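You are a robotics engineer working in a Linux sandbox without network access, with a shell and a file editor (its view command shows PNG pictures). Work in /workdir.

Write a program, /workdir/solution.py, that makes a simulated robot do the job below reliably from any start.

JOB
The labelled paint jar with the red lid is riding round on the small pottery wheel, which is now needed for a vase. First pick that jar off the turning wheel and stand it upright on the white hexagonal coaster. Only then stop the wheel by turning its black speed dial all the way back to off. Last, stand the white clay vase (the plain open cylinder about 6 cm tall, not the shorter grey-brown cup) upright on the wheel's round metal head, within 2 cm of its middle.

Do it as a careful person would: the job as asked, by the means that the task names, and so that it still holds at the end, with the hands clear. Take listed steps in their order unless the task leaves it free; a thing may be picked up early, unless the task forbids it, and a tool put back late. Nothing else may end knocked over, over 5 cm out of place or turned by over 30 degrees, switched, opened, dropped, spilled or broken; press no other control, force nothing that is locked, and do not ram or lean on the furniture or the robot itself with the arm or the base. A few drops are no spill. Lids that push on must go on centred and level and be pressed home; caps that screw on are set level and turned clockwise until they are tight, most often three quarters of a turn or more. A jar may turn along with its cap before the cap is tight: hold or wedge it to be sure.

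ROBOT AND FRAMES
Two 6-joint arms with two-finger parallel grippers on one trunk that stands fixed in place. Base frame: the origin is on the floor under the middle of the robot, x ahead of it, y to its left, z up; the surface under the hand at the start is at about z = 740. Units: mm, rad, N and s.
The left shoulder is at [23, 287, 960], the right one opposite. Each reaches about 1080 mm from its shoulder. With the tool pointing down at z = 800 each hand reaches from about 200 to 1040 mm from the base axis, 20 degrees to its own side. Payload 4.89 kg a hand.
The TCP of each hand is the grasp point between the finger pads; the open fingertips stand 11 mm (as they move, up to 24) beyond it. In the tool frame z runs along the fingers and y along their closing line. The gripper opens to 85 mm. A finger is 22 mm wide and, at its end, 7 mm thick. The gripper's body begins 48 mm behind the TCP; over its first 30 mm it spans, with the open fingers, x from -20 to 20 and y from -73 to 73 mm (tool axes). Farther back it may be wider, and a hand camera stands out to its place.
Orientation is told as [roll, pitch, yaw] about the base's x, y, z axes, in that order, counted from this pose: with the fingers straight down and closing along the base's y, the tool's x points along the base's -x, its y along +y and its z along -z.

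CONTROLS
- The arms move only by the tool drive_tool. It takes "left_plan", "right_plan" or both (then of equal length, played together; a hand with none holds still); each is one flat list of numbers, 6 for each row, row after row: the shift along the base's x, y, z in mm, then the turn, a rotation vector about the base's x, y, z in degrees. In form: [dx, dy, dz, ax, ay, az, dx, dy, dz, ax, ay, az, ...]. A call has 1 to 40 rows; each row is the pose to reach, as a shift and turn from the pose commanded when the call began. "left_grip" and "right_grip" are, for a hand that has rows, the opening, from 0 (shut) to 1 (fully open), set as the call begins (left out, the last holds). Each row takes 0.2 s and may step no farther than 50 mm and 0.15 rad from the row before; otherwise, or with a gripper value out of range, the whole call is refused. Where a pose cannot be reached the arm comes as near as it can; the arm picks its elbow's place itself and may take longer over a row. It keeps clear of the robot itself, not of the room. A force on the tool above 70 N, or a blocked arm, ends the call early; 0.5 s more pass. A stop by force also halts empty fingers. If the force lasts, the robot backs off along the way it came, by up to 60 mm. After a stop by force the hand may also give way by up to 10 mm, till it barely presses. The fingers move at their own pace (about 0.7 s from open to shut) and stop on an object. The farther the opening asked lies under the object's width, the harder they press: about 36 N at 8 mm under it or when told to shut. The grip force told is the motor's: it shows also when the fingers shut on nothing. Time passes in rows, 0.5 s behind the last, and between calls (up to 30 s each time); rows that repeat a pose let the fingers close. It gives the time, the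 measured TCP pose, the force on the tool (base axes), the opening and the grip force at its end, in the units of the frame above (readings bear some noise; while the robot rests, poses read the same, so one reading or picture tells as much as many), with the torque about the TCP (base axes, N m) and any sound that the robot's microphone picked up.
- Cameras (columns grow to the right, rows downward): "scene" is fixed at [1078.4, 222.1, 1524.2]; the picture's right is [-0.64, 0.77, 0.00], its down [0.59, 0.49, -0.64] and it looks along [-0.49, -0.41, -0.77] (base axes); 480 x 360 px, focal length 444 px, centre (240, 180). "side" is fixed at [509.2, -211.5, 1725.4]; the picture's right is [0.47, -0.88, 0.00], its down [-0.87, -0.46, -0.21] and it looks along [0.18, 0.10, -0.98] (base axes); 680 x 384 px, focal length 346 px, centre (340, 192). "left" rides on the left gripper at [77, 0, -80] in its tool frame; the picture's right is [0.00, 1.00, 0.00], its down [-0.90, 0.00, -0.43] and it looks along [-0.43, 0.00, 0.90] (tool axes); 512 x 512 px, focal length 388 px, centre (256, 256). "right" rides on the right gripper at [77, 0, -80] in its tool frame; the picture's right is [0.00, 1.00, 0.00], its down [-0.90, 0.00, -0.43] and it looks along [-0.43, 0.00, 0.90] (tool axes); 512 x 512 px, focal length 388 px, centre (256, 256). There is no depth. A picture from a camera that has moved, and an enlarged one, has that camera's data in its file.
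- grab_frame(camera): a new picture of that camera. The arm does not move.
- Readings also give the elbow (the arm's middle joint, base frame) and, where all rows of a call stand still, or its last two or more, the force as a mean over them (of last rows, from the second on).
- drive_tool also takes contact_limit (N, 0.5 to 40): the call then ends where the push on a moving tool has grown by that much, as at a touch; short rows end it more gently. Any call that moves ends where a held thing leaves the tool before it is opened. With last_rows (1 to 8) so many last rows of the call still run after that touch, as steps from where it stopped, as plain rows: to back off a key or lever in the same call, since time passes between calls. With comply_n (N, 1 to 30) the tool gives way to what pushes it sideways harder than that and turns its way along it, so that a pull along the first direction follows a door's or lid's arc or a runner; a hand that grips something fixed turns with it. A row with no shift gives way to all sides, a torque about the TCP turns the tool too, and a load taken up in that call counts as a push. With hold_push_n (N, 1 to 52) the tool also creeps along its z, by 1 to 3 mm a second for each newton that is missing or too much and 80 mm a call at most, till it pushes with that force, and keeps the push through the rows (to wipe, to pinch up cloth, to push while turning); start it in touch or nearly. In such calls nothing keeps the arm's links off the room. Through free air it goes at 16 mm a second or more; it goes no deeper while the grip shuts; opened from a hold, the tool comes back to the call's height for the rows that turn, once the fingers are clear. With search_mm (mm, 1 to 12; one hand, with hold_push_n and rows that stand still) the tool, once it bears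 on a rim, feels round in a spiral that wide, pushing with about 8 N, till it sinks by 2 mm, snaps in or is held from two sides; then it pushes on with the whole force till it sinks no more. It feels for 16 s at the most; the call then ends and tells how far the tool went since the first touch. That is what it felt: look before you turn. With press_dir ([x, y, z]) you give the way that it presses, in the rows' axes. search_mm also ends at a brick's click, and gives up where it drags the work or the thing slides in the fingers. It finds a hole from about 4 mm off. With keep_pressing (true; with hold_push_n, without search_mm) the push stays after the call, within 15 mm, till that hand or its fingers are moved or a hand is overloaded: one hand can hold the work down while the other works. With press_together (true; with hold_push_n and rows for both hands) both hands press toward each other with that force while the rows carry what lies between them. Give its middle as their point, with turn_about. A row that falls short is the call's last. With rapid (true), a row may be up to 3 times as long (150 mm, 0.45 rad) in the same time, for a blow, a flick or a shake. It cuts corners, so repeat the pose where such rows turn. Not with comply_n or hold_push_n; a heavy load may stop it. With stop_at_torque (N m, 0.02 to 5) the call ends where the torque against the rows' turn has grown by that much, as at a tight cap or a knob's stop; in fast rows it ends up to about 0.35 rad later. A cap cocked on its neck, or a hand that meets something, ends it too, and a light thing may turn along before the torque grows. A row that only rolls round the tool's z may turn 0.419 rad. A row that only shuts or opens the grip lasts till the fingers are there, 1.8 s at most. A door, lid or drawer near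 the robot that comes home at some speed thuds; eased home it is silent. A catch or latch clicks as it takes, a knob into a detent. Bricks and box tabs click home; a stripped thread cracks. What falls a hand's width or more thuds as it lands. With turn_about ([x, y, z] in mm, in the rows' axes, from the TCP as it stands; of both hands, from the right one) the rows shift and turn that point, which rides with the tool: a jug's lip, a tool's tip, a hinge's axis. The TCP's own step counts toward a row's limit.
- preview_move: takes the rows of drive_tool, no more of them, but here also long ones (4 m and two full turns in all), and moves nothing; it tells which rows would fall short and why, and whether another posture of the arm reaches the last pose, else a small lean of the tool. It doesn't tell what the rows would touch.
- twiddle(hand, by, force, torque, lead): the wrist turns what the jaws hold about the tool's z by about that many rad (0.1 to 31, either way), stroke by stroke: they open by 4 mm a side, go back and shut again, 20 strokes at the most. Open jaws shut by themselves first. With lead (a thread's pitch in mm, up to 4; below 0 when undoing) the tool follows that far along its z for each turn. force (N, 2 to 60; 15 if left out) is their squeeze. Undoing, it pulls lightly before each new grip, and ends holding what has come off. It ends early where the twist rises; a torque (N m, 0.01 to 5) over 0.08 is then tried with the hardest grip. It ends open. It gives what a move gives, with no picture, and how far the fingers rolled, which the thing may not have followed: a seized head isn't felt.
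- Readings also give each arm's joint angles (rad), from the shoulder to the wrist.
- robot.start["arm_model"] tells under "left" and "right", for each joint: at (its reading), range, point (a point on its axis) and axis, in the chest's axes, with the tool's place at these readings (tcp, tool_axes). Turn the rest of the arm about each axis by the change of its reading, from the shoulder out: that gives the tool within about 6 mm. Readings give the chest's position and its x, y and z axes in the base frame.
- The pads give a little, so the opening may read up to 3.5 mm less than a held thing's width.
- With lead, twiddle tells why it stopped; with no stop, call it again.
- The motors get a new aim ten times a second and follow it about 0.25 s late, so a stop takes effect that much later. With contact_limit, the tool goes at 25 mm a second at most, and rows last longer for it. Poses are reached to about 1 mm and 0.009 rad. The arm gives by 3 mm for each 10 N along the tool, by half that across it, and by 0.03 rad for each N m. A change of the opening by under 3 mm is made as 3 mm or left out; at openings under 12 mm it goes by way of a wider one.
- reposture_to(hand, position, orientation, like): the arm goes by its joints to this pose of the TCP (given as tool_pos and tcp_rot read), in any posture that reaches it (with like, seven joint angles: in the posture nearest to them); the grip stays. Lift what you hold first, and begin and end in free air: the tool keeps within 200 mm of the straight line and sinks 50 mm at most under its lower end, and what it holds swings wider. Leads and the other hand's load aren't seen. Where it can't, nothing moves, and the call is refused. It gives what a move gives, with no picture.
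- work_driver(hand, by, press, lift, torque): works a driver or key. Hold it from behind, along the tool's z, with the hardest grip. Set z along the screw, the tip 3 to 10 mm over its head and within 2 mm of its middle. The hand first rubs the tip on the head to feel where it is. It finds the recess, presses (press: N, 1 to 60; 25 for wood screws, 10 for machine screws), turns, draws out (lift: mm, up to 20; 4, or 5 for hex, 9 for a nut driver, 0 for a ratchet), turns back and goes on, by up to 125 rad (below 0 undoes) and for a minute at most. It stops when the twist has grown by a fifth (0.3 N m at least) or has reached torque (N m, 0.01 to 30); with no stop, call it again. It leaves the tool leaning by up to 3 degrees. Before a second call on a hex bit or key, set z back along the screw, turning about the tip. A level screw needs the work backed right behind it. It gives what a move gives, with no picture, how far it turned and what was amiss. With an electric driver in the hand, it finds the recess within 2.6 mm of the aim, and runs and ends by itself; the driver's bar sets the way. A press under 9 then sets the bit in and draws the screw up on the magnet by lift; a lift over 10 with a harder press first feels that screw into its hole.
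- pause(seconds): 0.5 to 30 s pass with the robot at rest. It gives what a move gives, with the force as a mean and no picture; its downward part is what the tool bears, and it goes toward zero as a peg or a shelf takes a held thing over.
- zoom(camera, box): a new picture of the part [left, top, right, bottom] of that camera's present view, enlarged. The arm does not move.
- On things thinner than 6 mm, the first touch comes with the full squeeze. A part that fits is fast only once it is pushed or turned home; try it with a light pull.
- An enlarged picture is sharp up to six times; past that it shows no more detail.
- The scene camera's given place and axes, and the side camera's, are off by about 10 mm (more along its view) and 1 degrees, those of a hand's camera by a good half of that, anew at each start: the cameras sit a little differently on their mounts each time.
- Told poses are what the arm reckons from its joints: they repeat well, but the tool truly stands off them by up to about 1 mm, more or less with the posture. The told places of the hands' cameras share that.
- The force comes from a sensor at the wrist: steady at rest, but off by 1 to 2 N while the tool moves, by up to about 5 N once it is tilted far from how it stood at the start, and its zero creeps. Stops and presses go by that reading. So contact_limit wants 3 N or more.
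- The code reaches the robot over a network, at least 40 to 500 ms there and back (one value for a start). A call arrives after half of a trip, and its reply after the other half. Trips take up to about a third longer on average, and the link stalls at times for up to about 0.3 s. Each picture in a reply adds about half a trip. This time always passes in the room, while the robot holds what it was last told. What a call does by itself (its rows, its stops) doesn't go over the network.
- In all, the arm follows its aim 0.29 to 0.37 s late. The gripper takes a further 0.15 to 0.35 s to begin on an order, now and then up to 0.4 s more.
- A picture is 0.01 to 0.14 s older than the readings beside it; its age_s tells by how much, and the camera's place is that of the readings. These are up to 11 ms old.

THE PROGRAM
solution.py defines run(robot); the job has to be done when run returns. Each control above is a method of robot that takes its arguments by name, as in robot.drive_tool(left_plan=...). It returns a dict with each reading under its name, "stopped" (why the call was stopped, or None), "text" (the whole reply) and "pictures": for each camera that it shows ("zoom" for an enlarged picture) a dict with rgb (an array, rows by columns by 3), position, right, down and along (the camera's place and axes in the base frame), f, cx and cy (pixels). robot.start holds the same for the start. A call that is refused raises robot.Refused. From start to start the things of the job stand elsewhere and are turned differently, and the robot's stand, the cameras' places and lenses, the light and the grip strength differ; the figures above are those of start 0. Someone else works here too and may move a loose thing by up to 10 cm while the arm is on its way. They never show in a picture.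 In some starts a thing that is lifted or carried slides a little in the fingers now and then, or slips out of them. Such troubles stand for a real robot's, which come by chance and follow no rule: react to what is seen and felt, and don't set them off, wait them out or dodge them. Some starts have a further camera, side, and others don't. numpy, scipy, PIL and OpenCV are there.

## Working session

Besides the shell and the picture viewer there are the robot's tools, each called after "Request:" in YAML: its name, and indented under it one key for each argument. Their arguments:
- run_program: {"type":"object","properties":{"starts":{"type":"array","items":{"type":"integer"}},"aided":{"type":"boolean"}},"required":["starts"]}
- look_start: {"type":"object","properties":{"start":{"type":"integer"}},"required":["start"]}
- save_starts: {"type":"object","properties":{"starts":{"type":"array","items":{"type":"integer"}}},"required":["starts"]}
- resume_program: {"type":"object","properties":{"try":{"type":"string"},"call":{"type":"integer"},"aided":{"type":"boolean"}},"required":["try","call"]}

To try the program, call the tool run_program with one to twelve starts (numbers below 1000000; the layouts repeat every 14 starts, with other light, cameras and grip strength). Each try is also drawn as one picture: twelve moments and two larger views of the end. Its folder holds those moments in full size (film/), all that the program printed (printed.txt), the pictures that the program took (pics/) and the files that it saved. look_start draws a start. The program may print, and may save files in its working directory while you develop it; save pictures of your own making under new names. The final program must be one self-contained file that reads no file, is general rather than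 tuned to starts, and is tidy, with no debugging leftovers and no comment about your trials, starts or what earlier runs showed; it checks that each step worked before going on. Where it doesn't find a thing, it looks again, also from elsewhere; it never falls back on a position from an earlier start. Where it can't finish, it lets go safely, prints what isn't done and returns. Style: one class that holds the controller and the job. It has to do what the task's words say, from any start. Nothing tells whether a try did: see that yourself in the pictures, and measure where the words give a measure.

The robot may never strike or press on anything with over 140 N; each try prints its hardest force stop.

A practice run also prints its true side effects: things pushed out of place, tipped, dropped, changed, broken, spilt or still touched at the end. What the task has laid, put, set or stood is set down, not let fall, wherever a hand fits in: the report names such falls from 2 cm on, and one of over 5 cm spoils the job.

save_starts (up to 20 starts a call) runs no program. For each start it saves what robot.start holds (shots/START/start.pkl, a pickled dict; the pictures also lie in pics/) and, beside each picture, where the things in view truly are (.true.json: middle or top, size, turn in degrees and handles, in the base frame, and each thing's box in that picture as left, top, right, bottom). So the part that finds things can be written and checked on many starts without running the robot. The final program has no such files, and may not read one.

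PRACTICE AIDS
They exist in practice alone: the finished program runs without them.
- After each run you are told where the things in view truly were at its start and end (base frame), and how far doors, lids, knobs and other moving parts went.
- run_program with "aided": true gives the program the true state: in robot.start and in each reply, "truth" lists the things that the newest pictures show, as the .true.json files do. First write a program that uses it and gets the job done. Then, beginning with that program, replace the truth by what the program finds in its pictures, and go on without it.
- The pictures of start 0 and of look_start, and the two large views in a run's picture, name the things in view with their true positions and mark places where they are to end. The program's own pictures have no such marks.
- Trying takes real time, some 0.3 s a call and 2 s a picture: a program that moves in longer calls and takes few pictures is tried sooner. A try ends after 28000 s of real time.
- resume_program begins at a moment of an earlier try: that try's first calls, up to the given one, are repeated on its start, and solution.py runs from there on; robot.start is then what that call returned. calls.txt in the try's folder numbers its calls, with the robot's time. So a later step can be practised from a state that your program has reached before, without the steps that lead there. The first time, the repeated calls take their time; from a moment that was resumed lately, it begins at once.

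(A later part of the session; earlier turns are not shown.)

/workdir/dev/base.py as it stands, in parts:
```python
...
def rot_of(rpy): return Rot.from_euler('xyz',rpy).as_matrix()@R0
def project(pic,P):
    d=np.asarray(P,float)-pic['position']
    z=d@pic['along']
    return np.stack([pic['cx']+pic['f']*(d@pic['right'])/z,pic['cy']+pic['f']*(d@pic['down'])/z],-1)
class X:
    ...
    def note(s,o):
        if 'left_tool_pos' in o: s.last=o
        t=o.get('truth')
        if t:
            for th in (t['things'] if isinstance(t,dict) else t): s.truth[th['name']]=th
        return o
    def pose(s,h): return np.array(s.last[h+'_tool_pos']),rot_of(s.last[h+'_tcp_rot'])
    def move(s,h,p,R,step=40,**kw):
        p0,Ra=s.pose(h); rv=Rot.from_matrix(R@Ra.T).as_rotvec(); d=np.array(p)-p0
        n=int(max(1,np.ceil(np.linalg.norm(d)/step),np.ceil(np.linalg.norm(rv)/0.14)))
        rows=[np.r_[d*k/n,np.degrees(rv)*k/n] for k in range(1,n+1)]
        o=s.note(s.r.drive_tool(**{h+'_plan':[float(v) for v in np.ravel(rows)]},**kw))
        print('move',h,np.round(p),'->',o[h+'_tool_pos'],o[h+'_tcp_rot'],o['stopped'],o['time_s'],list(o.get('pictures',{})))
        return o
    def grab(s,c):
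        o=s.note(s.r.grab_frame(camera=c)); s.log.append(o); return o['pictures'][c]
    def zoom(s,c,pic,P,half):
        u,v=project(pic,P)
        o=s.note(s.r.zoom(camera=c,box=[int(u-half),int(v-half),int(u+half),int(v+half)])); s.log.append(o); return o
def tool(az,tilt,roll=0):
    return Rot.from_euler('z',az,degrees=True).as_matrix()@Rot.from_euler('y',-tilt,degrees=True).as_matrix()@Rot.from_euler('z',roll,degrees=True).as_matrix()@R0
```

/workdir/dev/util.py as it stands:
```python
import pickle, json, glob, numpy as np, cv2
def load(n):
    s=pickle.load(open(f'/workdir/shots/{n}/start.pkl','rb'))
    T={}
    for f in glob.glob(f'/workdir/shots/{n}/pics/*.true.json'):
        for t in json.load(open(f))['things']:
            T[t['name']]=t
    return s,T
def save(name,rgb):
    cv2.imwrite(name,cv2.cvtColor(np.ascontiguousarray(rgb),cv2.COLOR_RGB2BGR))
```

View /workdir/dev/m.png

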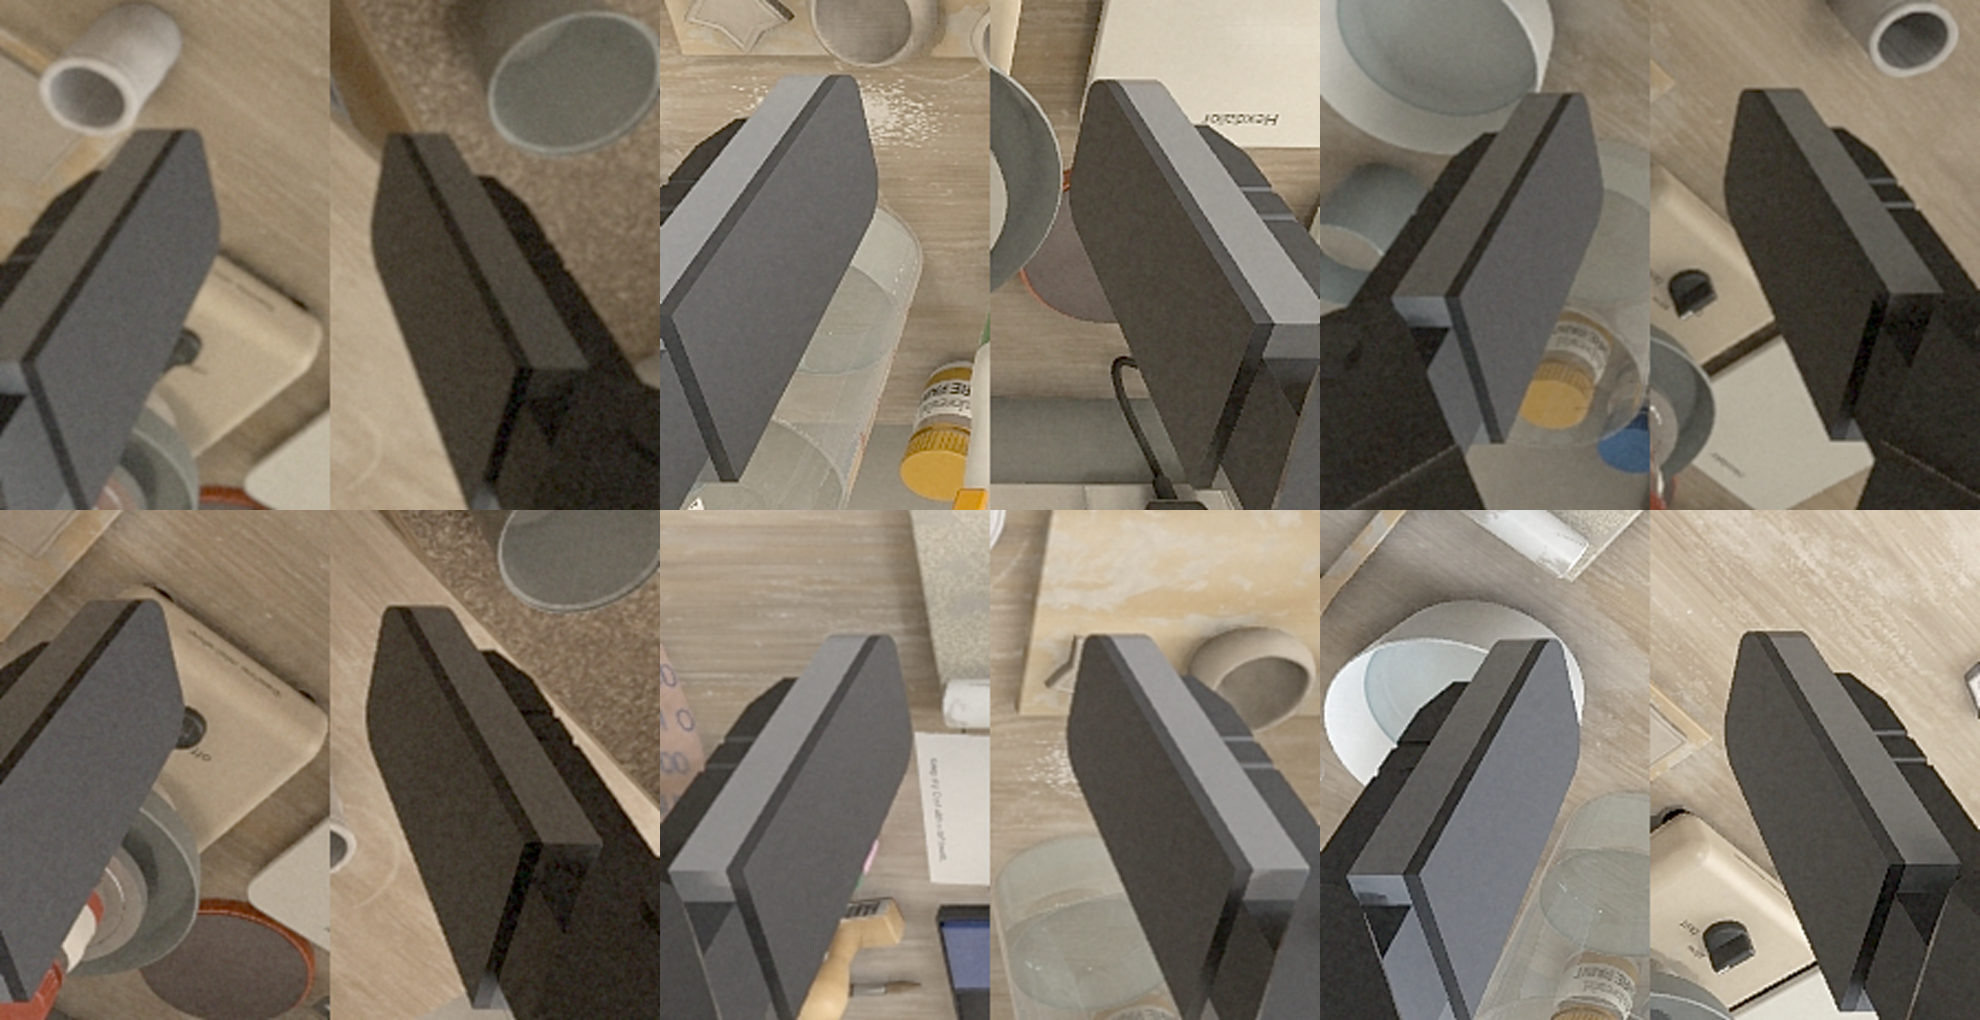

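View /workdir/dev/m2.png

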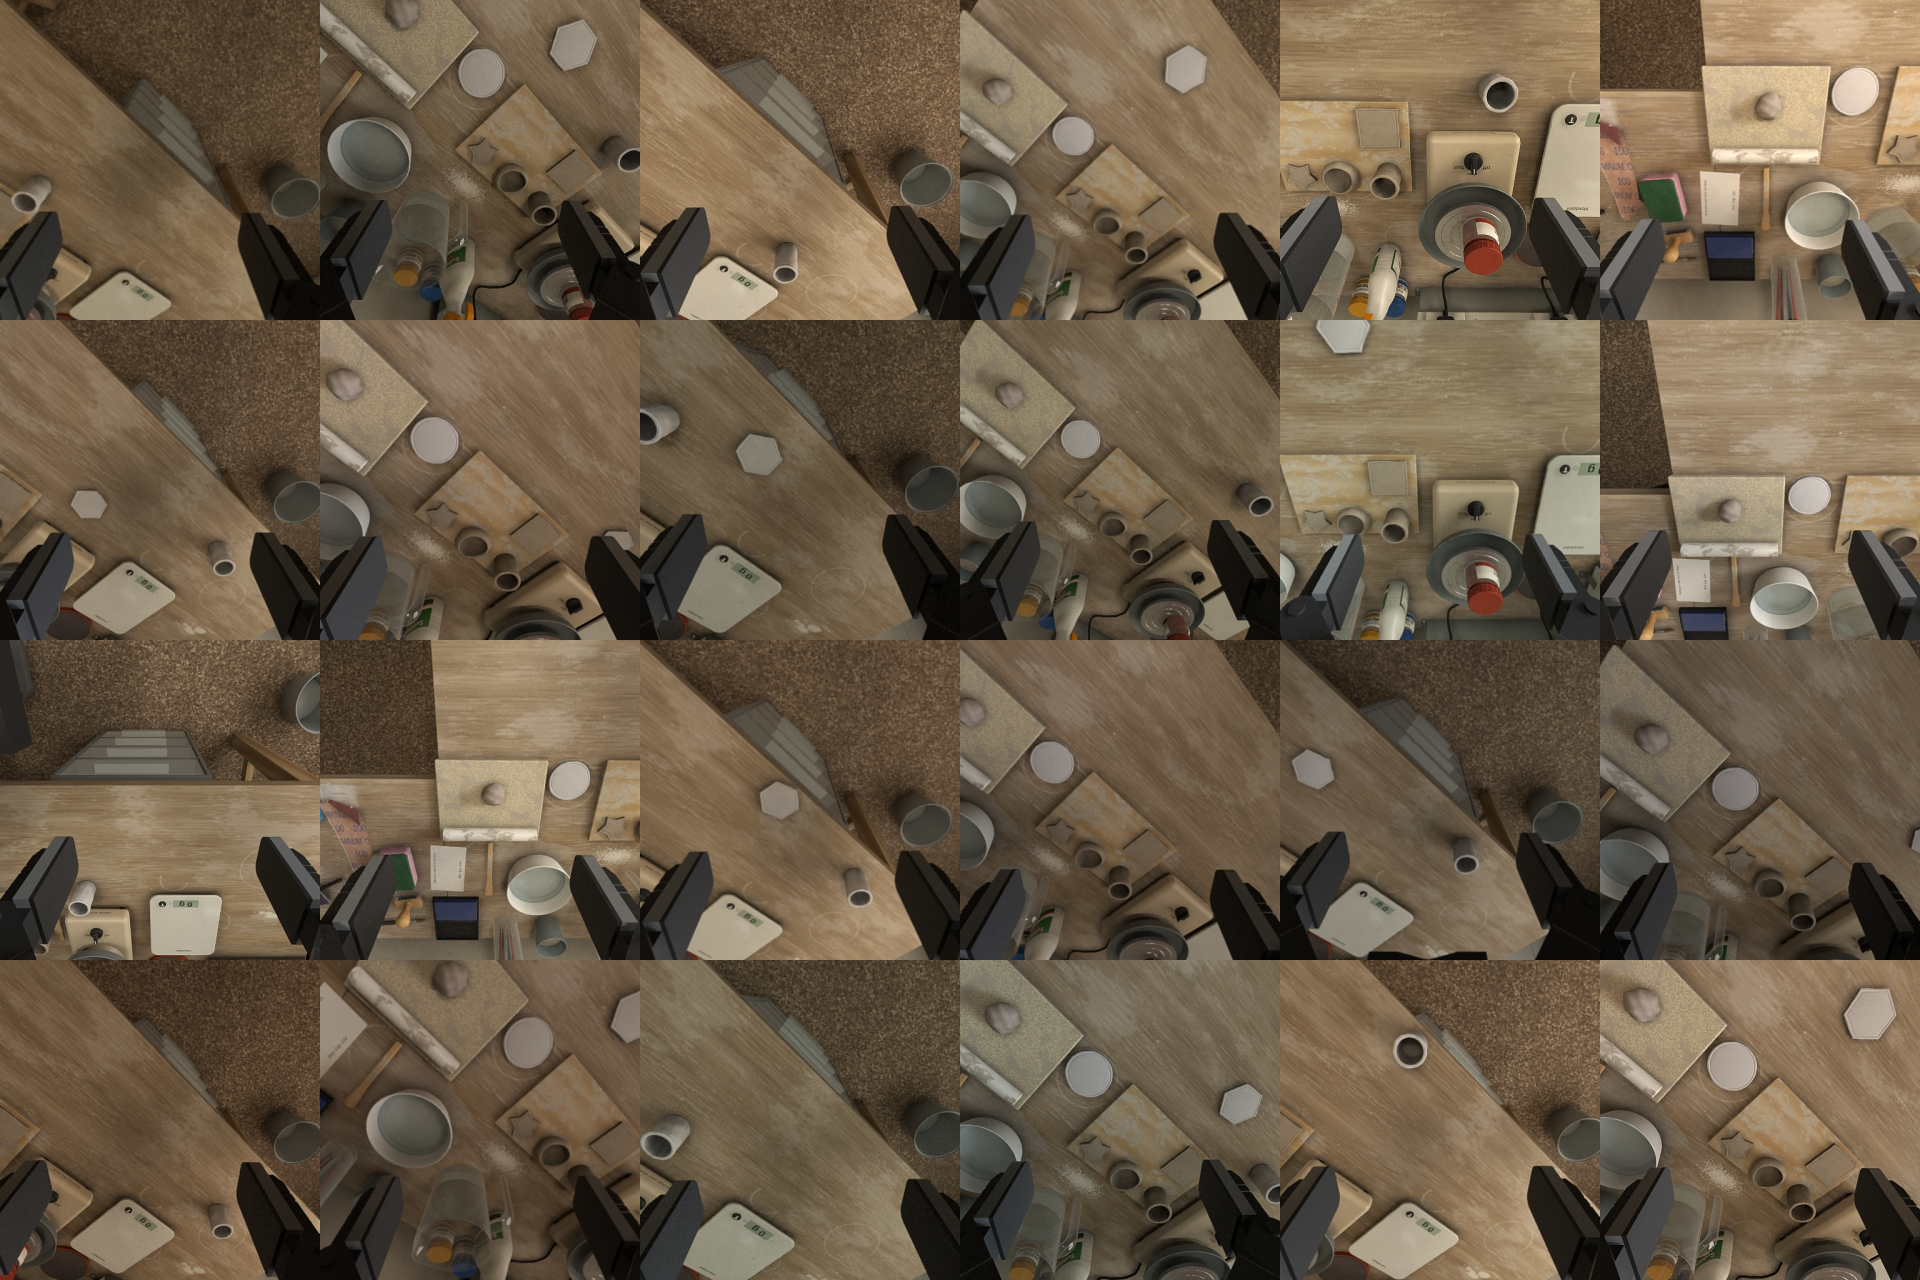

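```bash
cd /workdir/dev; cat > kin.py <<'E'
from util import *
from base import *
class Arm:
    def __init__(s,start,h):
        m=start['arm_model'][h]; c=np.array(start['chest position']); P=np.array(m['point'])+c; A=np.array(m['axis'])
        s.base=np.r_[P[0][:2],P[1][2]]; s.sign=A[0][2]
        n=A[1]
        s.upper=np.linalg.norm(np.cross(P[3]-P[1],n)); s.fore=np.linalg.norm(np.cross(P[4]-P[3],n))
        s.side=(P[6]-P[0])@n; s.d5=np.linalg.norm(P[6]-P[5])
        tcp=np.array(m['tcp'])+c
        s.d5=abs((tcp-P[4])@A[5]); s.tool=np.linalg.norm(np.cross(tcp-P[5],A[5])); s.side=(P[5]-P[0])@n
        s.range=np.array(m['range'])[[0,1,3,4,5,6]]
    def ik(s,p,R):
        z=R[:,2]; w=p-s.tool*z-s.base; r=np.hypot(*w[:2])
        psi=np.arctan2(w[1],w[0])-np.arcsin(np.clip(s.side/r,-1,1))
        a=np.array([np.cos(psi),np.sin(psi),0]); n=np.array([-a[1],a[0],0])
        u=np.cross(z,n); u/=np.linalg.norm(u)
        w1=w-s.d5*u; A,B=w1@a,w1[2]; d=np.hypot(A,B)
        q3=np.arccos(np.clip((d*d-s.upper**2-s.fore**2)/(2*s.upper*s.fore),-1,1))
        q2=np.arctan2(A,B)-np.arctan2(s.fore*np.sin(q3),s.upper+s.fore*np.cos(q3))
        q4=q2+q3+np.arctan2(u[2],u@a)
        q5=np.arccos(s.sign*(z@n))
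        q6=s.sign*np.arctan2(-u@R[:,1],-u@R[:,0])
        return np.array([s.sign*psi,q2,q3,q4,q5,q6]),s.upper+s.fore-d
if __name__=='__main__':
    log=pickle.load(open('/workdir/runs/002_start2/log.pkl','rb'))
    for n in [0,2,6]:
        st,T=load(n)
        for h in ['left','right']:
            a=Arm(st,h); print(h,{k:np.round(v,1) for k,v in vars(a).items() if k!='range'})
            print(np.round(a.ik(np.array(st[h+'_tool_pos']),rot_of(st[h+'_tcp_rot']))[0],3),st[h+'_joint angles'])
    a=Arm(st,'left'); print(np.round(a.ik(np.array([670.0, 579.4, 1060.4]),rot_of([0.004, 0.345, 0.002]))[0],3),[-0.415, 0.517, 0.0, 1.08, 1.281, 1.71, -0.393])
    for n in range(14):
        st,T=load(n); T2=load(n+14)[1] if n<6 else {}; T={**T2,**T}
        out=f'{n:2d} '
        for h in ['left','right']:
            a=Arm(st,h); out+=f' | {h}'
            for nm,p in [('W',T['top of the wheel head']['top'][:2]+[890]),('C',T['hexagonal clay coaster']['centre'][:2]+[790]),('V',T['dry clay vase']['centre'][:2]+[790]),('D',T['wheel speed dial']['centre'][:2]+[815])]:
                best=None
                for t in range(0,75,5):
                    if any(a.ik(np.array(p,float),tool(az,t))[1]>12 for az in range(-90,91,10)): best=t;break
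                out+=f' {nm}:{str(best):>4}({np.hypot(*(np.array(p[:2])-a.base[:2])):4.0f})'
        print(out)
E
python3 kin.py
```

```text
left {'base': array([ 60., 420., 960.]), 'sign': np.float64(-1.0), 'upper': np.float64(425.0), 'fore': np.float64(392.0), 'side': np.float64(-134.0), 'd5': np.float64(99.9), 'tool': np.float64(242.1)}
[ 0.272  0.12   1.626  1.746  1.571 -0.27 ] [0.272, 0.12, 0.0, 1.627, 1.745, 1.571, 0.272]
right {'base': array([  60., -420.,  960.]), 'sign': np.float64(1.0), 'upper': np.float64(425.0), 'fore': np.float64(392.1), 'side': np.float64(134.0), 'd5': np.float64(99.9), 'tool': np.float64(242.1)}
[-0.103  0.135  1.593  1.729  1.571  0.103] [-0.103, 0.134, 0.0, 1.595, 1.73, 1.571, -0.105]
left {'base': array([ 59.9, 420.1, 960.1]), 'sign': np.float64(-1.0), 'upper': np.float64(425.0), 'fore': np.float64(392.1), 'side': np.float64(-134.0), 'd5': np.float64(100.0), 'tool': np.float64(242.1)}
[-0.546 -0.144  1.918  1.774  1.571  0.546] [-0.546, -0.145, 0.0, 1.918, 1.775, 1.571, -0.546]
right {'base': array([  59.9, -419.9,  960.1]), 'sign': np.float64(1.0), 'upper': np.float64(425.0), 'fore': np.float64(392.1), 'side': np.float64(134.0), 'd5': np.float64(100.0), 'tool': np.float64(242.1)}
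[ 0.518  0.39   1.282  1.672  1.571 -0.518] [0.518, 0.389, 0.0, 1.283, 1.674, 1.571, 0.518]
left {'base': array([ 60.1, 419.8, 959.8]), 'sign': np.float64(-1.0), 'upper': np.float64(425.0), 'fore': np.float64(391.9), 'side': np.float64(-134.0), 'd5': np.float64(100.0), 'tool': np.float64(242.1)}
[-1.734 -0.345  1.997  1.651  1.571  1.734] [-1.733, -0.346, 0.0, 1.998, 1.653, 1.571, -1.733]
right {'base': array([  60.1, -420.2,  959.8]), 'sign': np.float64(1.0), 'upper': np.float64(425.0), 'fore': np.float64(392.0), 'side': np.float64(134.0), 'd5': np.float64(100.1), 'tool': np.float64(242.1)}
[ 0.649  0.304  1.368  1.671  1.57  -0.651] [0.649, 0.304, 0.0, 1.368, 1.672, 1.569, 0.651]
[-0.416  0.517  1.079  1.279  1.711  0.392] [-0.415, 0.517, 0.0, 1.08, 1.281, 1.71, -0.393]
 0  | left W:None(1082) C:   0( 779) V:   0( 825) D:  20( 980) | right W:  15( 954) C:   0( 532) V:   0( 734) D:   0( 908)
 1  | left W:  50(1060) C:   0( 634) V:   5( 917) D:  15( 962) | right W:  35(1021) C:   0( 588) V:None(1165) D:  20( 983)
 2  | left W:   0( 660) C:   0( 285) V:   0( 468) D:   0( 558) | right W:None(1187) C:   0( 778) V:None(1114) D:None(1134)
 3  | left W:  30(1014) C:   0( 785) V:   0( 850) D:   5( 916) | right W:  30(1002) C:   5( 919) V:None(1192) D:  15( 969)
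 4  | left W:  40(1046) C:   0( 729) V:   0( 726) D:  10( 946) | right W:  20( 975) C:  10( 950) V:   0( 816) D:  10( 936)
 5  | left W:   0( 708) C:   0( 312) V:   0( 326) D:   0( 606) | right W:None(1215) C:   0( 860) V:None(1071) D:None(1158)
 6  | left W:   0( 674) C:   0( 318) V:   0( 477) D:   0( 575) | right W:None(1230) C:   0( 875) V:None(1116) D:None(1179)
 7  | left W:  40(1046) C:   0( 683) V:   0( 840) D:  10( 946) | right W:  20( 975) C:  10( 947) V:None(1178) D:  10( 937)
 8  | left W:  40(1046) C:   0( 706) V:   0( 789) D:  10( 946) | right W:  20( 975) C:   0( 800) V:None(1110) D:  10( 936)
 9  | left W:  50(1060) C:   0( 717) V:  15( 960) D:  15( 962) | right W:  35(1021) C:   0( 627) V:None(1252) D:  20( 984)
10  | left W:  40(1046) C:   0( 719) V:   0( 807) D:  10( 946) | right W:  20( 975) C:   0( 708) V:   0( 870) D:  10( 936)
11  | left W:  40(1046) C:   0( 662) V:   0( 613) D:  10( 946) | right W:  20( 975) C:   0( 570) V:   0( 807) D:  10( 936)
12  | left W:  40(1046) C:   0( 676) V:   0( 851) D:  10( 946) | right W:  20( 975) C:   0( 816) V:  40(1041) D:  10( 936)
13  | left W:None(1109) C:   0( 779) V:   5( 922) D:  30(1009) | right W:  40(1042) C:  10( 939) V:None(1143) D:  25( 999)
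```

```bash
cd /workdir; sed -i 's/q6=s.sign\*np.arctan2/q6=-s.sign*np.arctan2/' dev/kin.py; cat dev/base.py > solution.py; cat >> solution.py <<'E'
def view(x,h,target,az,tilt,dist):
    R=tool(az,tilt); along=R@np.array([-0.43,0,0.903]); cam=np.array(target)-dist*along
    x.move(h,cam-R@np.array([77,0,-80.]),R); x.note(x.r.pause(seconds=0.5))
    p=x.grab(h); x.log[-1]['pose']=x.pose(h); x.log[-1]['hand']=h; return p
def run(robot):
    x=X(robot)
    W=np.array(x.truth['top of the wheel head']['top']); D=np.array(x.truth['wheel speed dial']['centre'])
    if W[1]>300:
        for az,tilt,dist in [(0,-20,330),(0,-10,240),(0,15,280),(60,10,260),(100,-10,260),(-40,-20,250),(-90,-20,260),(-150,-45,260),(-100,-30,260),(0,-10,300)]:
            view(x,'left',W+[-30,0,0],az,tilt,dist)
        x.move('left',[500,330,950],tool(0,0))
        x.move('right',[500,-50,1050],tool(90,64.5))
        p=view(x,'right',[500,330,1020],90,64.5,420)
        x.zoom('right',p,[500,330,1020],128)
        x.move('left',[500,330,950],tool(90,0),left_grip=0.1)
        p=x.grab('right'); x.zoom('right',p,[500,330,1020],128)
        x.move('left',[500,330,950],tool(0,0))
        p=x.grab('right'); x.zoom('right',p,[500,330,1020],128)
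        x.move('left',[500,330,950],tool(-90,0),left_grip=1)
        p=x.grab('right'); x.zoom('right',p,[500,330,1020],128)
    else:
        x.move('left',[450,550,1100],tool(0,0))
        for az,tilt,dist in [(0,10,330),(20,15,240),(60,15,280),(-30,20,260),(20,10,300)]:
            view(x,'right',W+[-20,20,0],az,tilt,dist)
        x.move('right',[600,-250,1050],tool(0,0))
        x.move('right',[600,-250,1050],tool(-140,-20))
        for az,tilt,dist in [(-140,-45,300),(-130,-55,240)]:
            view(x,'right',W+[-20,20,0],az,tilt,dist)
    pickle.dump((x.log,robot.start),open('log.pkl','wb'))
E
```

```text
(no output)
```

Request:
run_program:
  starts: [2,5,10,4]
  aided: true

```text
start 2: the program ran to its end; ended at 59 s after 45 calls; force stops 0; side effects: none; picture: runs/003_start2/film.png
truly, at the start (base frame, mm): red paint jar middle [686.0, 586.0, 872.0], turned 159.0 degrees; hexagonal clay coaster middle [324.0, 312.0, 743.0], turned -161.0 degrees; wheel speed dial middle [595.0, 580.0, 794.0], turned to 60.0 degrees (shut 0.0, open 120.0); dry clay vase middle [489.0, 608.0, 771.0], turned -36.0 degrees; top of the wheel head top [700.0, 580.0, 842.0], turned 169.0 degrees; red paint jar lid middle [686.0, 586.0, 899.0], turned 159.0 degrees; lump of soft clay middle [570.0, 34.0, 766.0]; wheel head middle [700.0, 580.0, 838.0], turned to 2779.1 degrees (shut 0.0, open 180.0); clay roller middle [655.0, 30.0, 765.0], turned -90.0 degrees; canvas board middle [595.0, 30.0, 746.0], turned -90.0 degrees; damp clay tile middle [553.0, 425.0, 752.0], turned -90.0 degrees; damp clay cup middle [640.0, 435.0, 774.0], turned -90.0 degrees; mini pottery wheel middle [671.0, 580.0, 787.0], turned -90.0 degrees; round clay coaster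 middle [550.0, 175.0, 743.0], turned -90.0 degrees; kitchen scale tare button middle [534.0, 735.0, 759.0], slid to -0.0 (shut 0.0, open 2.0); ware board middle [595.0, 355.0, 744.0], turned -90.0 degrees
truly, at the end (base frame, mm): red paint jar middle [715.0, 575.0, 872.0], turned -17.0 degrees; hexagonal clay coaster middle [324.0, 312.0, 743.0], turned -161.0 degrees; wheel speed dial middle [595.0, 580.0, 794.0], turned to 60.0 degrees (shut 0.0, open 120.0); dry clay vase middle [489.0, 608.0, 771.0], turned -36.0 degrees; top of the wheel head top [700.0, 580.0, 842.0], turned -7.0 degrees; damp clay tile middle [553.0, 425.0, 752.0], turned -90.0 degrees; ware board middle [595.0, 355.0, 744.0], turned -90.0 degrees; damp clay bowl middle [642.0, 350.0, 762.0], turned -90.0 degrees; damp clay cup middle [640.0, 435.0, 774.0], turned -90.0 degrees; unpainted clay star middle [648.0, 274.0, 752.0], turned -90.0 degrees; round clay coaster middle [550.0, 175.0, 743.0], turned -90.0 degrees; lump of soft clay middle [570.0, 34.0, 766.0]; canvas board middle [595.0, 30.0, 746.0], turned -90.0 degrees; clay roller middle [655.0, 30.0, 765.0], turned -90.0 degrees; red paint jar lid middle [715.0, 575.0, 899.0], turned -17.0 degrees; water sprayer trigger middle [819.0, 415.0, 920.0], turned to -0.0 degrees (shut 0.0, open 20.0)
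truly, parts that move: wheel speed dial turns from 0 (shut) to 120 (open) degrees: 60 at the start, 60 to 60 on the way, 60 at the end; wheel head turns from 0 (shut) to 180 (open) degrees: 2779.1 at the start, 2779.1 to 22474.7 on the way, 22474.7 at the end; kitchen scale tare button slides from 0 (shut) to 2 (open) mm: -0 at the start, -0 to -0 on the way, -0 at the end; water sprayer trigger turns from 0 (shut) to 20 (open) degrees: -0 at the start, -0 to -0 on the way, -0 at the end
move left [ 684.  580. 1069.] -> [683.4, 579.4, 1069.1] [0.004, 0.347, 0.0] None 2.0 []
move left [668. 580. 981.] -> [667.3, 580.6, 981.1] [-0.002, 0.18, 0.002] None 4.8 []
move left [583. 580. 998.] -> [584.0, 580.0, 997.7] [0.002, -0.258, 0.002] None 7.8 []
move left [639. 527. 988.] -> [638.9, 526.6, 988.0] [-0.002, -0.176, 1.045] None 11.7 []
move left [ 671.  573. 1000.] -> [671.3, 572.8, 1000.4] [0.004, 0.175, 1.74] None 15.1 []
move left [686. 566. 989.] -> [686.5, 566.3, 989.6] [0.0, 0.351, -0.693] None 20.9 []
move left [670. 560. 999.] -> [670.2, 560.4, 998.8] [-0.007, 0.347, -1.569] None 24.5 []
move left [597. 538. 976.] -> [597.1, 537.2, 976.8] [0.009, 0.784, -2.599] None 28.5 []
move left [662. 533. 993.] -> [662.1, 533.3, 994.0] [-0.001, 0.526, -1.747] None 32.3 []
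move left [ 652.  580. 1039.] -> [652.2, 579.4, 1038.5] [0.0, 0.167, 0.002] None 37.1 []
move left [500 330 950] -> [499.6, 330.4, 950.0] [0.0, -0.004, 0.003] None 40.9 []
move right [ 500  -50 1050] -> [500.0, -50.1, 1050.0] [0.0, -1.126, 1.573] None 44.6 []
move right [ 500.   15. 1055.] -> [500.2, 15.2, 1054.6] [-0.005, -1.122, 1.571] None 45.8 []
move left [500 330 950] -> [499.9, 330.4, 950.0] [0.0, 0.003, 1.566] None 50.7 []
move left [500 330 950] -> [500.5, 329.9, 950.3] [-0.002, 0.003, -0.002] None 54.3 []
move left [500 330 950] -> [500.2, 329.6, 950.1] [0.0, -0.005, -1.567] None 58.0 []

start 5: the program ran to its end; ended at 66 s after 45 calls; force stops 0; side effects: none; picture: runs/003_start5/film.png
truly, at the start (base frame, mm): red paint jar middle [735.0, 584.0, 872.0], turned 166.0 degrees; hexagonal clay coaster middle [370.0, 382.0, 743.0], turned 152.0 degrees; wheel speed dial middle [645.0, 580.0, 794.0], turned to 60.0 degrees (shut 0.0, open 120.0); dry clay vase middle [319.0, 619.0, 771.0], turned -59.0 degrees; top of the wheel head top [750.0, 580.0, 842.0], turned 176.0 degrees; red paint jar lid middle [735.0, 584.0, 899.0], turned 166.0 degrees; lump of soft clay middle [620.0, 34.0, 766.0]; damp clay tile middle [603.0, 425.0, 752.0], turned -90.0 degrees; wheel head middle [750.0, 580.0, 838.0], turned to 2786.3 degrees (shut 0.0, open 180.0); round clay coaster middle [600.0, 175.0, 743.0], turned -90.0 degrees; damp clay cup middle [690.0, 435.0, 774.0], turned -90.0 degrees; canvas board middle [645.0, 30.0, 746.0], turned -90.0 degrees; mini pottery wheel middle [721.0, 580.0, 787.0], turned -90.0 degrees; clay roller middle [705.0, 30.0, 765.0], turned -90.0 degrees; kitchen scale tare button middle [584.0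, 735.0, 759.0], slid to -0.0 (shut 0.0, open 2.0); ware board middle [645.0, 355.0, 744.0], turned -90.0 degrees
truly, at the end (base frame, mm): red paint jar middle [754.0, 595.0, 872.0], turned 76.0 degrees; hexagonal clay coaster middle [370.0, 382.0, 743.0], turned 152.0 degrees; wheel speed dial middle [645.0, 580.0, 794.0], turned to 60.0 degrees (shut 0.0, open 120.0); dry clay vase middle [319.0, 619.0, 771.0], turned -59.0 degrees; top of the wheel head top [750.0, 580.0, 842.0], turned 86.0 degrees; damp clay tile middle [603.0, 425.0, 752.0], turned -90.0 degrees; ware board middle [645.0, 355.0, 744.0], turned -90.0 degrees; damp clay bowl middle [692.0, 350.0, 762.0], turned -90.0 degrees; round clay coaster middle [600.0, 175.0, 743.0], turned -90.0 degrees; damp clay cup middle [690.0, 435.0, 774.0], turned -90.0 degrees; unpainted clay star middle [698.0, 274.0, 752.0], turned -90.0 degrees; lump of soft clay middle [620.0, 34.0, 766.0]; canvas board middle [645.0, 30.0, 746.0], turned -90.0 degrees; clay roller middle [705.0, 30.0, 765.0], turned -90.0 degrees; red paint jar lid middle [754.0, 595.0, 899.0], turned 76.0 degrees; wheel head middle [750.0, 580.0, 838.0], turned to 26456.3 degrees (shut 0.0, open 180.0)
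truly, parts that move: wheel speed dial turns from 0 (shut) to 120 (open) degrees: 60 at the start, 60 to 60 on the way, 60 at the end; wheel head turns from 0 (shut) to 180 (open) degrees: 2786.3 at the start, 2786.3 to 26456.3 on the way, 26456.3 at the end; kitchen scale tare button slides from 0 (shut) to 2 (open) mm: -0 at the start, -0 to -0 on the way, -0 at the end; water sprayer trigger turns from 0 (shut) to 20 (open) degrees: -0 at the start, -0 to -0 on the way, -0 at the end
move left [ 734.  580. 1069.] -> [734.1, 579.8, 1068.8] [-0.002, 0.349, -0.002] None 2.2 []
move left [718. 580. 981.] -> [717.7, 579.7, 981.9] [0.003, 0.178, 0.0] None 5.5 []
move left [633. 580. 998.] -> [632.8, 580.2, 997.5] [0.0, -0.267, 0.0] None 9.0 []
move left [689. 527. 988.] -> [689.2, 526.8, 988.6] [-0.005, -0.173, 1.051] None 13.2 []
move left [ 721.  573. 1000.] -> [721.3, 573.2, 1001.1] [0.004, 0.175, 1.747] None 17.1 []
move left [736. 566. 989.] -> [736.6, 566.8, 988.7] [-0.002, 0.349, -0.702] None 23.3 []
move left [720. 560. 999.] -> [720.2, 560.0, 999.3] [-0.004, 0.346, -1.567] None 27.4 []
move left [647. 538. 976.] -> [646.2, 537.1, 977.0] [-0.005, 0.789, -2.627] None 31.8 []
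move left [712. 533. 993.] -> [711.7, 533.5, 992.9] [0.0, 0.524, -1.744] None 36.2 []
move left [ 702.  580. 1039.] -> [701.7, 580.5, 1039.7] [-0.002, 0.177, 0.002] None 41.4 []
move left [500 330 950] -> [499.6, 330.2, 950.1] [0.009, -0.007, 0.004] None 45.8 []
move right [ 500  -50 1050] -> [499.9, -50.1, 1050.8] [-0.002, -1.126, 1.572] None 49.5 []
move right [ 500.   15. 1055.] -> [500.3, 15.4, 1054.8] [0.004, -1.124, 1.57] None 50.9 []
move left [500 330 950] -> [500.0, 330.1, 950.5] [-0.002, -0.002, 1.567] None 56.4 []
move left [500 330 950] -> [500.1, 330.2, 950.3] [-0.005, 0.0, 0.002] None 60.7 []
move left [500 330 950] -> [499.8, 329.9, 949.5] [0.006, 0.0, -1.573] None 64.8 []

start 10: the program ran to its end; ended at 35 s after 24 calls; force stops 0; side effects: none; picture: runs/003_start10/film.png
truly, at the start (base frame, mm): red paint jar middle [983.0, -71.0, 872.0], turned 64.0 degrees; hexagonal clay coaster middle [637.0, -9.0, 743.0], turned 115.0 degrees; wheel speed dial middle [902.0, -11.0, 794.0], turned to 60.0 degrees (shut 0.0, open 120.0); dry clay vase middle [784.0, 63.0, 771.0], turned 11.0 degrees; top of the wheel head top [976.0, -85.0, 842.0], turned 74.0 degrees; round clay coaster middle [583.0, -266.0, 743.0], turned -135.0 degrees; lump of soft clay middle [498.0, -379.0, 766.0]; unpainted clay star middle [723.0, -264.0, 752.0], turned -135.0 degrees; canvas board middle [513.0, -400.0, 746.0], turned -135.0 degrees; ware board middle [742.0, -170.0, 744.0], turned -135.0 degrees; damp clay bowl middle [772.0, -206.0, 762.0], turned -135.0 degrees; clay roller middle [555.0, -442.0, 765.0], turned -135.0 degrees; damp clay tile middle [762.0, -90.0, 752.0], turned -135.0 degrees; damp clay cup middle [831.0,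 -145.0, 774.0], turned -135.0 degrees; water bowl middle [714.0, -453.0, 768.0], turned -135.0 degrees; water sprayer trigger middle [944.0, -286.0, 920.0], turned to -0.0 degrees (shut 0.0, open 20.0)
truly, at the end (base frame, mm): red paint jar middle [982.0, -99.0, 872.0], turned -66.0 degrees; hexagonal clay coaster middle [637.0, -9.0, 743.0], turned 115.0 degrees; wheel speed dial middle [902.0, -11.0, 794.0], turned to 60.0 degrees (shut 0.0, open 120.0); dry clay vase middle [784.0, 63.0, 771.0], turned 11.0 degrees; top of the wheel head top [976.0, -85.0, 842.0], turned -56.0 degrees; red paint jar lid middle [982.0, -99.0, 899.0], turned -66.0 degrees; wheel head middle [976.0, -85.0, 838.0], turned to 15199.1 degrees (shut 0.0, open 180.0); water sprayer trigger middle [944.0, -286.0, 920.0], turned to -0.0 degrees (shut 0.0, open 20.0); damp clay cup middle [831.0, -145.0, 774.0], turned -135.0 degrees; mini pottery wheel middle [955.0, -64.0, 787.0], turned -135.0 degrees; water sprayer middle [965.0, -308.0, 852.0], turned -45.0 degrees; damp clay bowl middle [772.0, -206.0, 762.0], turned -135.0 degrees; damp clay tile middle [762.0, -90.0, 752.0], turned -135.0 degrees; ware board middle [742.0, -170.0, 744.0], turned -135.0 degrees; water jug middle [856.0, -368.0, 812.0], turned 115.0 degrees; mini pottery wheel plug middle [1119.0, -285.0, 852.0], turned -135.0 degrees
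truly, parts that move: wheel speed dial turns from 0 (shut) to 120 (open) degrees: 60 at the start, 60 to 60 on the way, 60 at the end; water sprayer trigger turns from 0 (shut) to 20 (open) degrees: -0 at the start, -0 to -0 on the way, -0 at the end; wheel head turns from 0 (shut) to 180 (open) degrees: 4633.1 at the start, 4633.1 to 15199.1 on the way, 15199.1 at the end; kitchen scale tare button slides from 0 (shut) to 2 (open) mm: -0 at the start, -0 to -0 on the way, -0 at the end
move left [ 450  550 1100] -> [450.1, 549.9, 1100.4] [-0.002, -0.004, 0.0] None 2.8 []
move right [ 854.  -65. 1045.] -> [854.8, -64.9, 1045.3] [-0.002, -0.171, -0.004] None 5.3 []
move right [899. -86. 967.] -> [898.3, -85.6, 967.0] [0.004, -0.265, 0.349] None 8.0 []
move right [ 913. -140.  998.] -> [912.8, -139.6, 998.0] [-0.002, -0.265, 1.058] None 11.1 []
move right [882. -22. 976.] -> [881.9, -22.3, 976.2] [0.0, -0.347, -0.533] None 15.4 []
move right [ 877.  -94. 1021.] -> [876.2, -94.1, 1021.3] [0.002, -0.174, 0.351] None 18.9 []
move right [ 600 -250 1050] -> [601.3, -249.7, 1050.0] [-0.004, 0.002, 0.002] None 23.4 []
move right [ 600 -250 1050] -> [599.6, -250.1, 1050.5] [0.005, 0.348, -2.443] None 28.6 []
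move right [ 881. -128. 1014.] -> [880.2, -128.3, 1013.2] [-0.005, 0.78, -2.445] None 31.0 []
move right [ 894. -139.  942.] -> [892.9, -139.1, 942.5] [0.007, 0.964, -2.267] None 33.4 []

start 4: the program ran to its end; ended at 36 s after 24 calls; force stops 0; side effects: none; picture: runs/003_start4/film.png
truly, at the start (base frame, mm): red paint jar middle [978.0, -69.0, 872.0], turned 82.0 degrees; hexagonal clay coaster middle [761.0, 221.0, 743.0], turned -162.0 degrees; wheel speed dial middle [902.0, -11.0, 794.0], turned to 60.0 degrees (shut 0.0, open 120.0); dry clay vase middle [703.0, 82.0, 771.0], turned -149.0 degrees; top of the wheel head top [976.0, -85.0, 842.0], turned 92.0 degrees; round clay coaster middle [583.0, -266.0, 743.0], turned -135.0 degrees; lump of soft clay middle [498.0, -379.0, 766.0]; kitchen scale tare button middle [968.0, 142.0, 759.0], slid to -0.0 (shut 0.0, open 2.0); unpainted clay star middle [723.0, -264.0, 752.0], turned -135.0 degrees; canvas board middle [513.0, -400.0, 746.0], turned -135.0 degrees; ware board middle [742.0, -170.0, 744.0], turned -135.0 degrees; damp clay bowl middle [772.0, -206.0, 762.0], turned -135.0 degrees; clay roller middle [555.0, -442.0, 765.0], turned -135.0 degrees; damp clay tile middle [762.0, -90.0, 752.0], turned -135.0 degrees
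truly, at the end (base frame, mm): red paint jar middle [976.0, -101.0, 872.0], turned -87.0 degrees; hexagonal clay coaster middle [761.0, 221.0, 743.0], turned -162.0 degrees; wheel speed dial middle [902.0, -11.0, 794.0], turned to 60.0 degrees (shut 0.0, open 120.0); dry clay vase middle [703.0, 82.0, 771.0], turned -149.0 degrees; top of the wheel head top [976.0, -85.0, 842.0], turned -77.0 degrees; red paint jar lid middle [976.0, -101.0, 899.0], turned -87.0 degrees; wheel head middle [976.0, -85.0, 838.0], turned to 15537.5 degrees (shut 0.0, open 180.0); water sprayer trigger middle [944.0, -286.0, 920.0], turned to -0.0 degrees (shut 0.0, open 20.0); damp clay cup middle [831.0, -145.0, 774.0], turned -135.0 degrees; mini pottery wheel middle [955.0, -64.0, 787.0], turned -135.0 degrees; water sprayer middle [965.0, -308.0, 852.0], turned -45.0 degrees; damp clay bowl middle [772.0, -206.0, 762.0], turned -135.0 degrees; damp clay tile middle [762.0, -90.0, 752.0], turned -135.0 degrees; ware board middle [742.0, -170.0, 744.0], turned -135.0 degrees; water jug middle [856.0, -368.0, 812.0], turned 115.0 degrees; mini pottery wheel plug middle [1119.0, -285.0, 852.0], turned -135.0 degrees
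truly, parts that move: wheel speed dial turns from 0 (shut) to 120 (open) degrees: 60 at the start, 60 to 60 on the way, 60 at the end; kitchen scale tare button slides from 0 (shut) to 2 (open) mm: -0 at the start, -0 to -0 on the way, -0 at the end; wheel head turns from 0 (shut) to 180 (open) degrees: 4766.3 at the start, 4766.3 to 15537.5 on the way, 15537.5 at the end; water sprayer trigger turns from 0 (shut) to 20 (open) degrees: -0 at the start, -0 to -0 on the way, -0 at the end
move left [ 450  550 1100] -> [449.5, 549.4, 1099.9] [-0.002, -0.004, 0.0] None 2.8 []
move right [ 854.  -65. 1045.] -> [853.4, -64.4, 1045.4] [-0.002, -0.171, 0.0] None 5.6 []
move right [899. -86. 967.] -> [899.3, -85.7, 967.9] [-0.002, -0.263, 0.347] None 8.7 []
move right [ 913. -140.  998.] -> [912.6, -140.0, 997.7] [-0.002, -0.262, 1.049] None 12.1 []
move right [882. -22. 976.] -> [881.8, -21.9, 975.4] [0.005, -0.349, -0.522] None 16.8 []
move right [ 877.  -94. 1021.] -> [876.9, -94.3, 1021.2] [0.0, -0.174, 0.35] None 20.4 []
move right [ 600 -250 1050] -> [599.5, -249.9, 1049.9] [0.0, -0.006, 0.0] None 24.4 []
move right [ 600 -250 1050] -> [600.5, -250.0, 1050.5] [-0.009, 0.351, -2.445] None 28.8 []
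move right [ 881. -128. 1014.] -> [880.1, -128.2, 1013.5] [0.003, 0.787, -2.443] None 31.5 []
move right [ 894. -139.  942.] -> [894.1, -139.3, 942.5] [0.003, 0.961, -2.262] None 34.1 []
```

```bash
cd /workdir/dev; cat > geo2.py <<'E'
from util import *
from base import *
log,st=pickle.load(open('/workdir/runs/003_start2/log.pkl','rb'))
pics=[list(o['pictures'].values())[0] for o in log]
Z=[p for o,p in zip(log,pics) if 'zoom' in o['pictures']]
ims=[]
for p in Z:
    im=cv2.resize((255*(p['rgb']/255.)**0.6).astype(np.uint8),None,fx=1.9,fy=1.9,interpolation=cv2.INTER_CUBIC)
    for x in range(-140,141,20):
        a,b=(project(p,[[500+x,330,900],[500+x,330,1160]])*1.9).astype(int); cv2.line(im,tuple(a),tuple(b),(0,255,0) if x else (255,0,0),1); 
        cv2.putText(im,str(x),(a[0]-12,20),0,0.45,(255,255,0),1)
    for z in range(-40,221,20):
        a,b=(project(p,[[360,330,950+z],[640,330,950+z]])*1.9).astype(int); cv2.line(im,tuple(a),tuple(b),(0,255,0) if z else (255,0,0),1)
        cv2.putText(im,str(z),(3,a[1]),0,0.45,(255,255,0),1)
    ims.append(im)
save('m.png',np.vstack([np.hstack(ims[:2]),np.hstack(ims[2:])]))
E
python3 geo2.py
```

```text
(no output)
```

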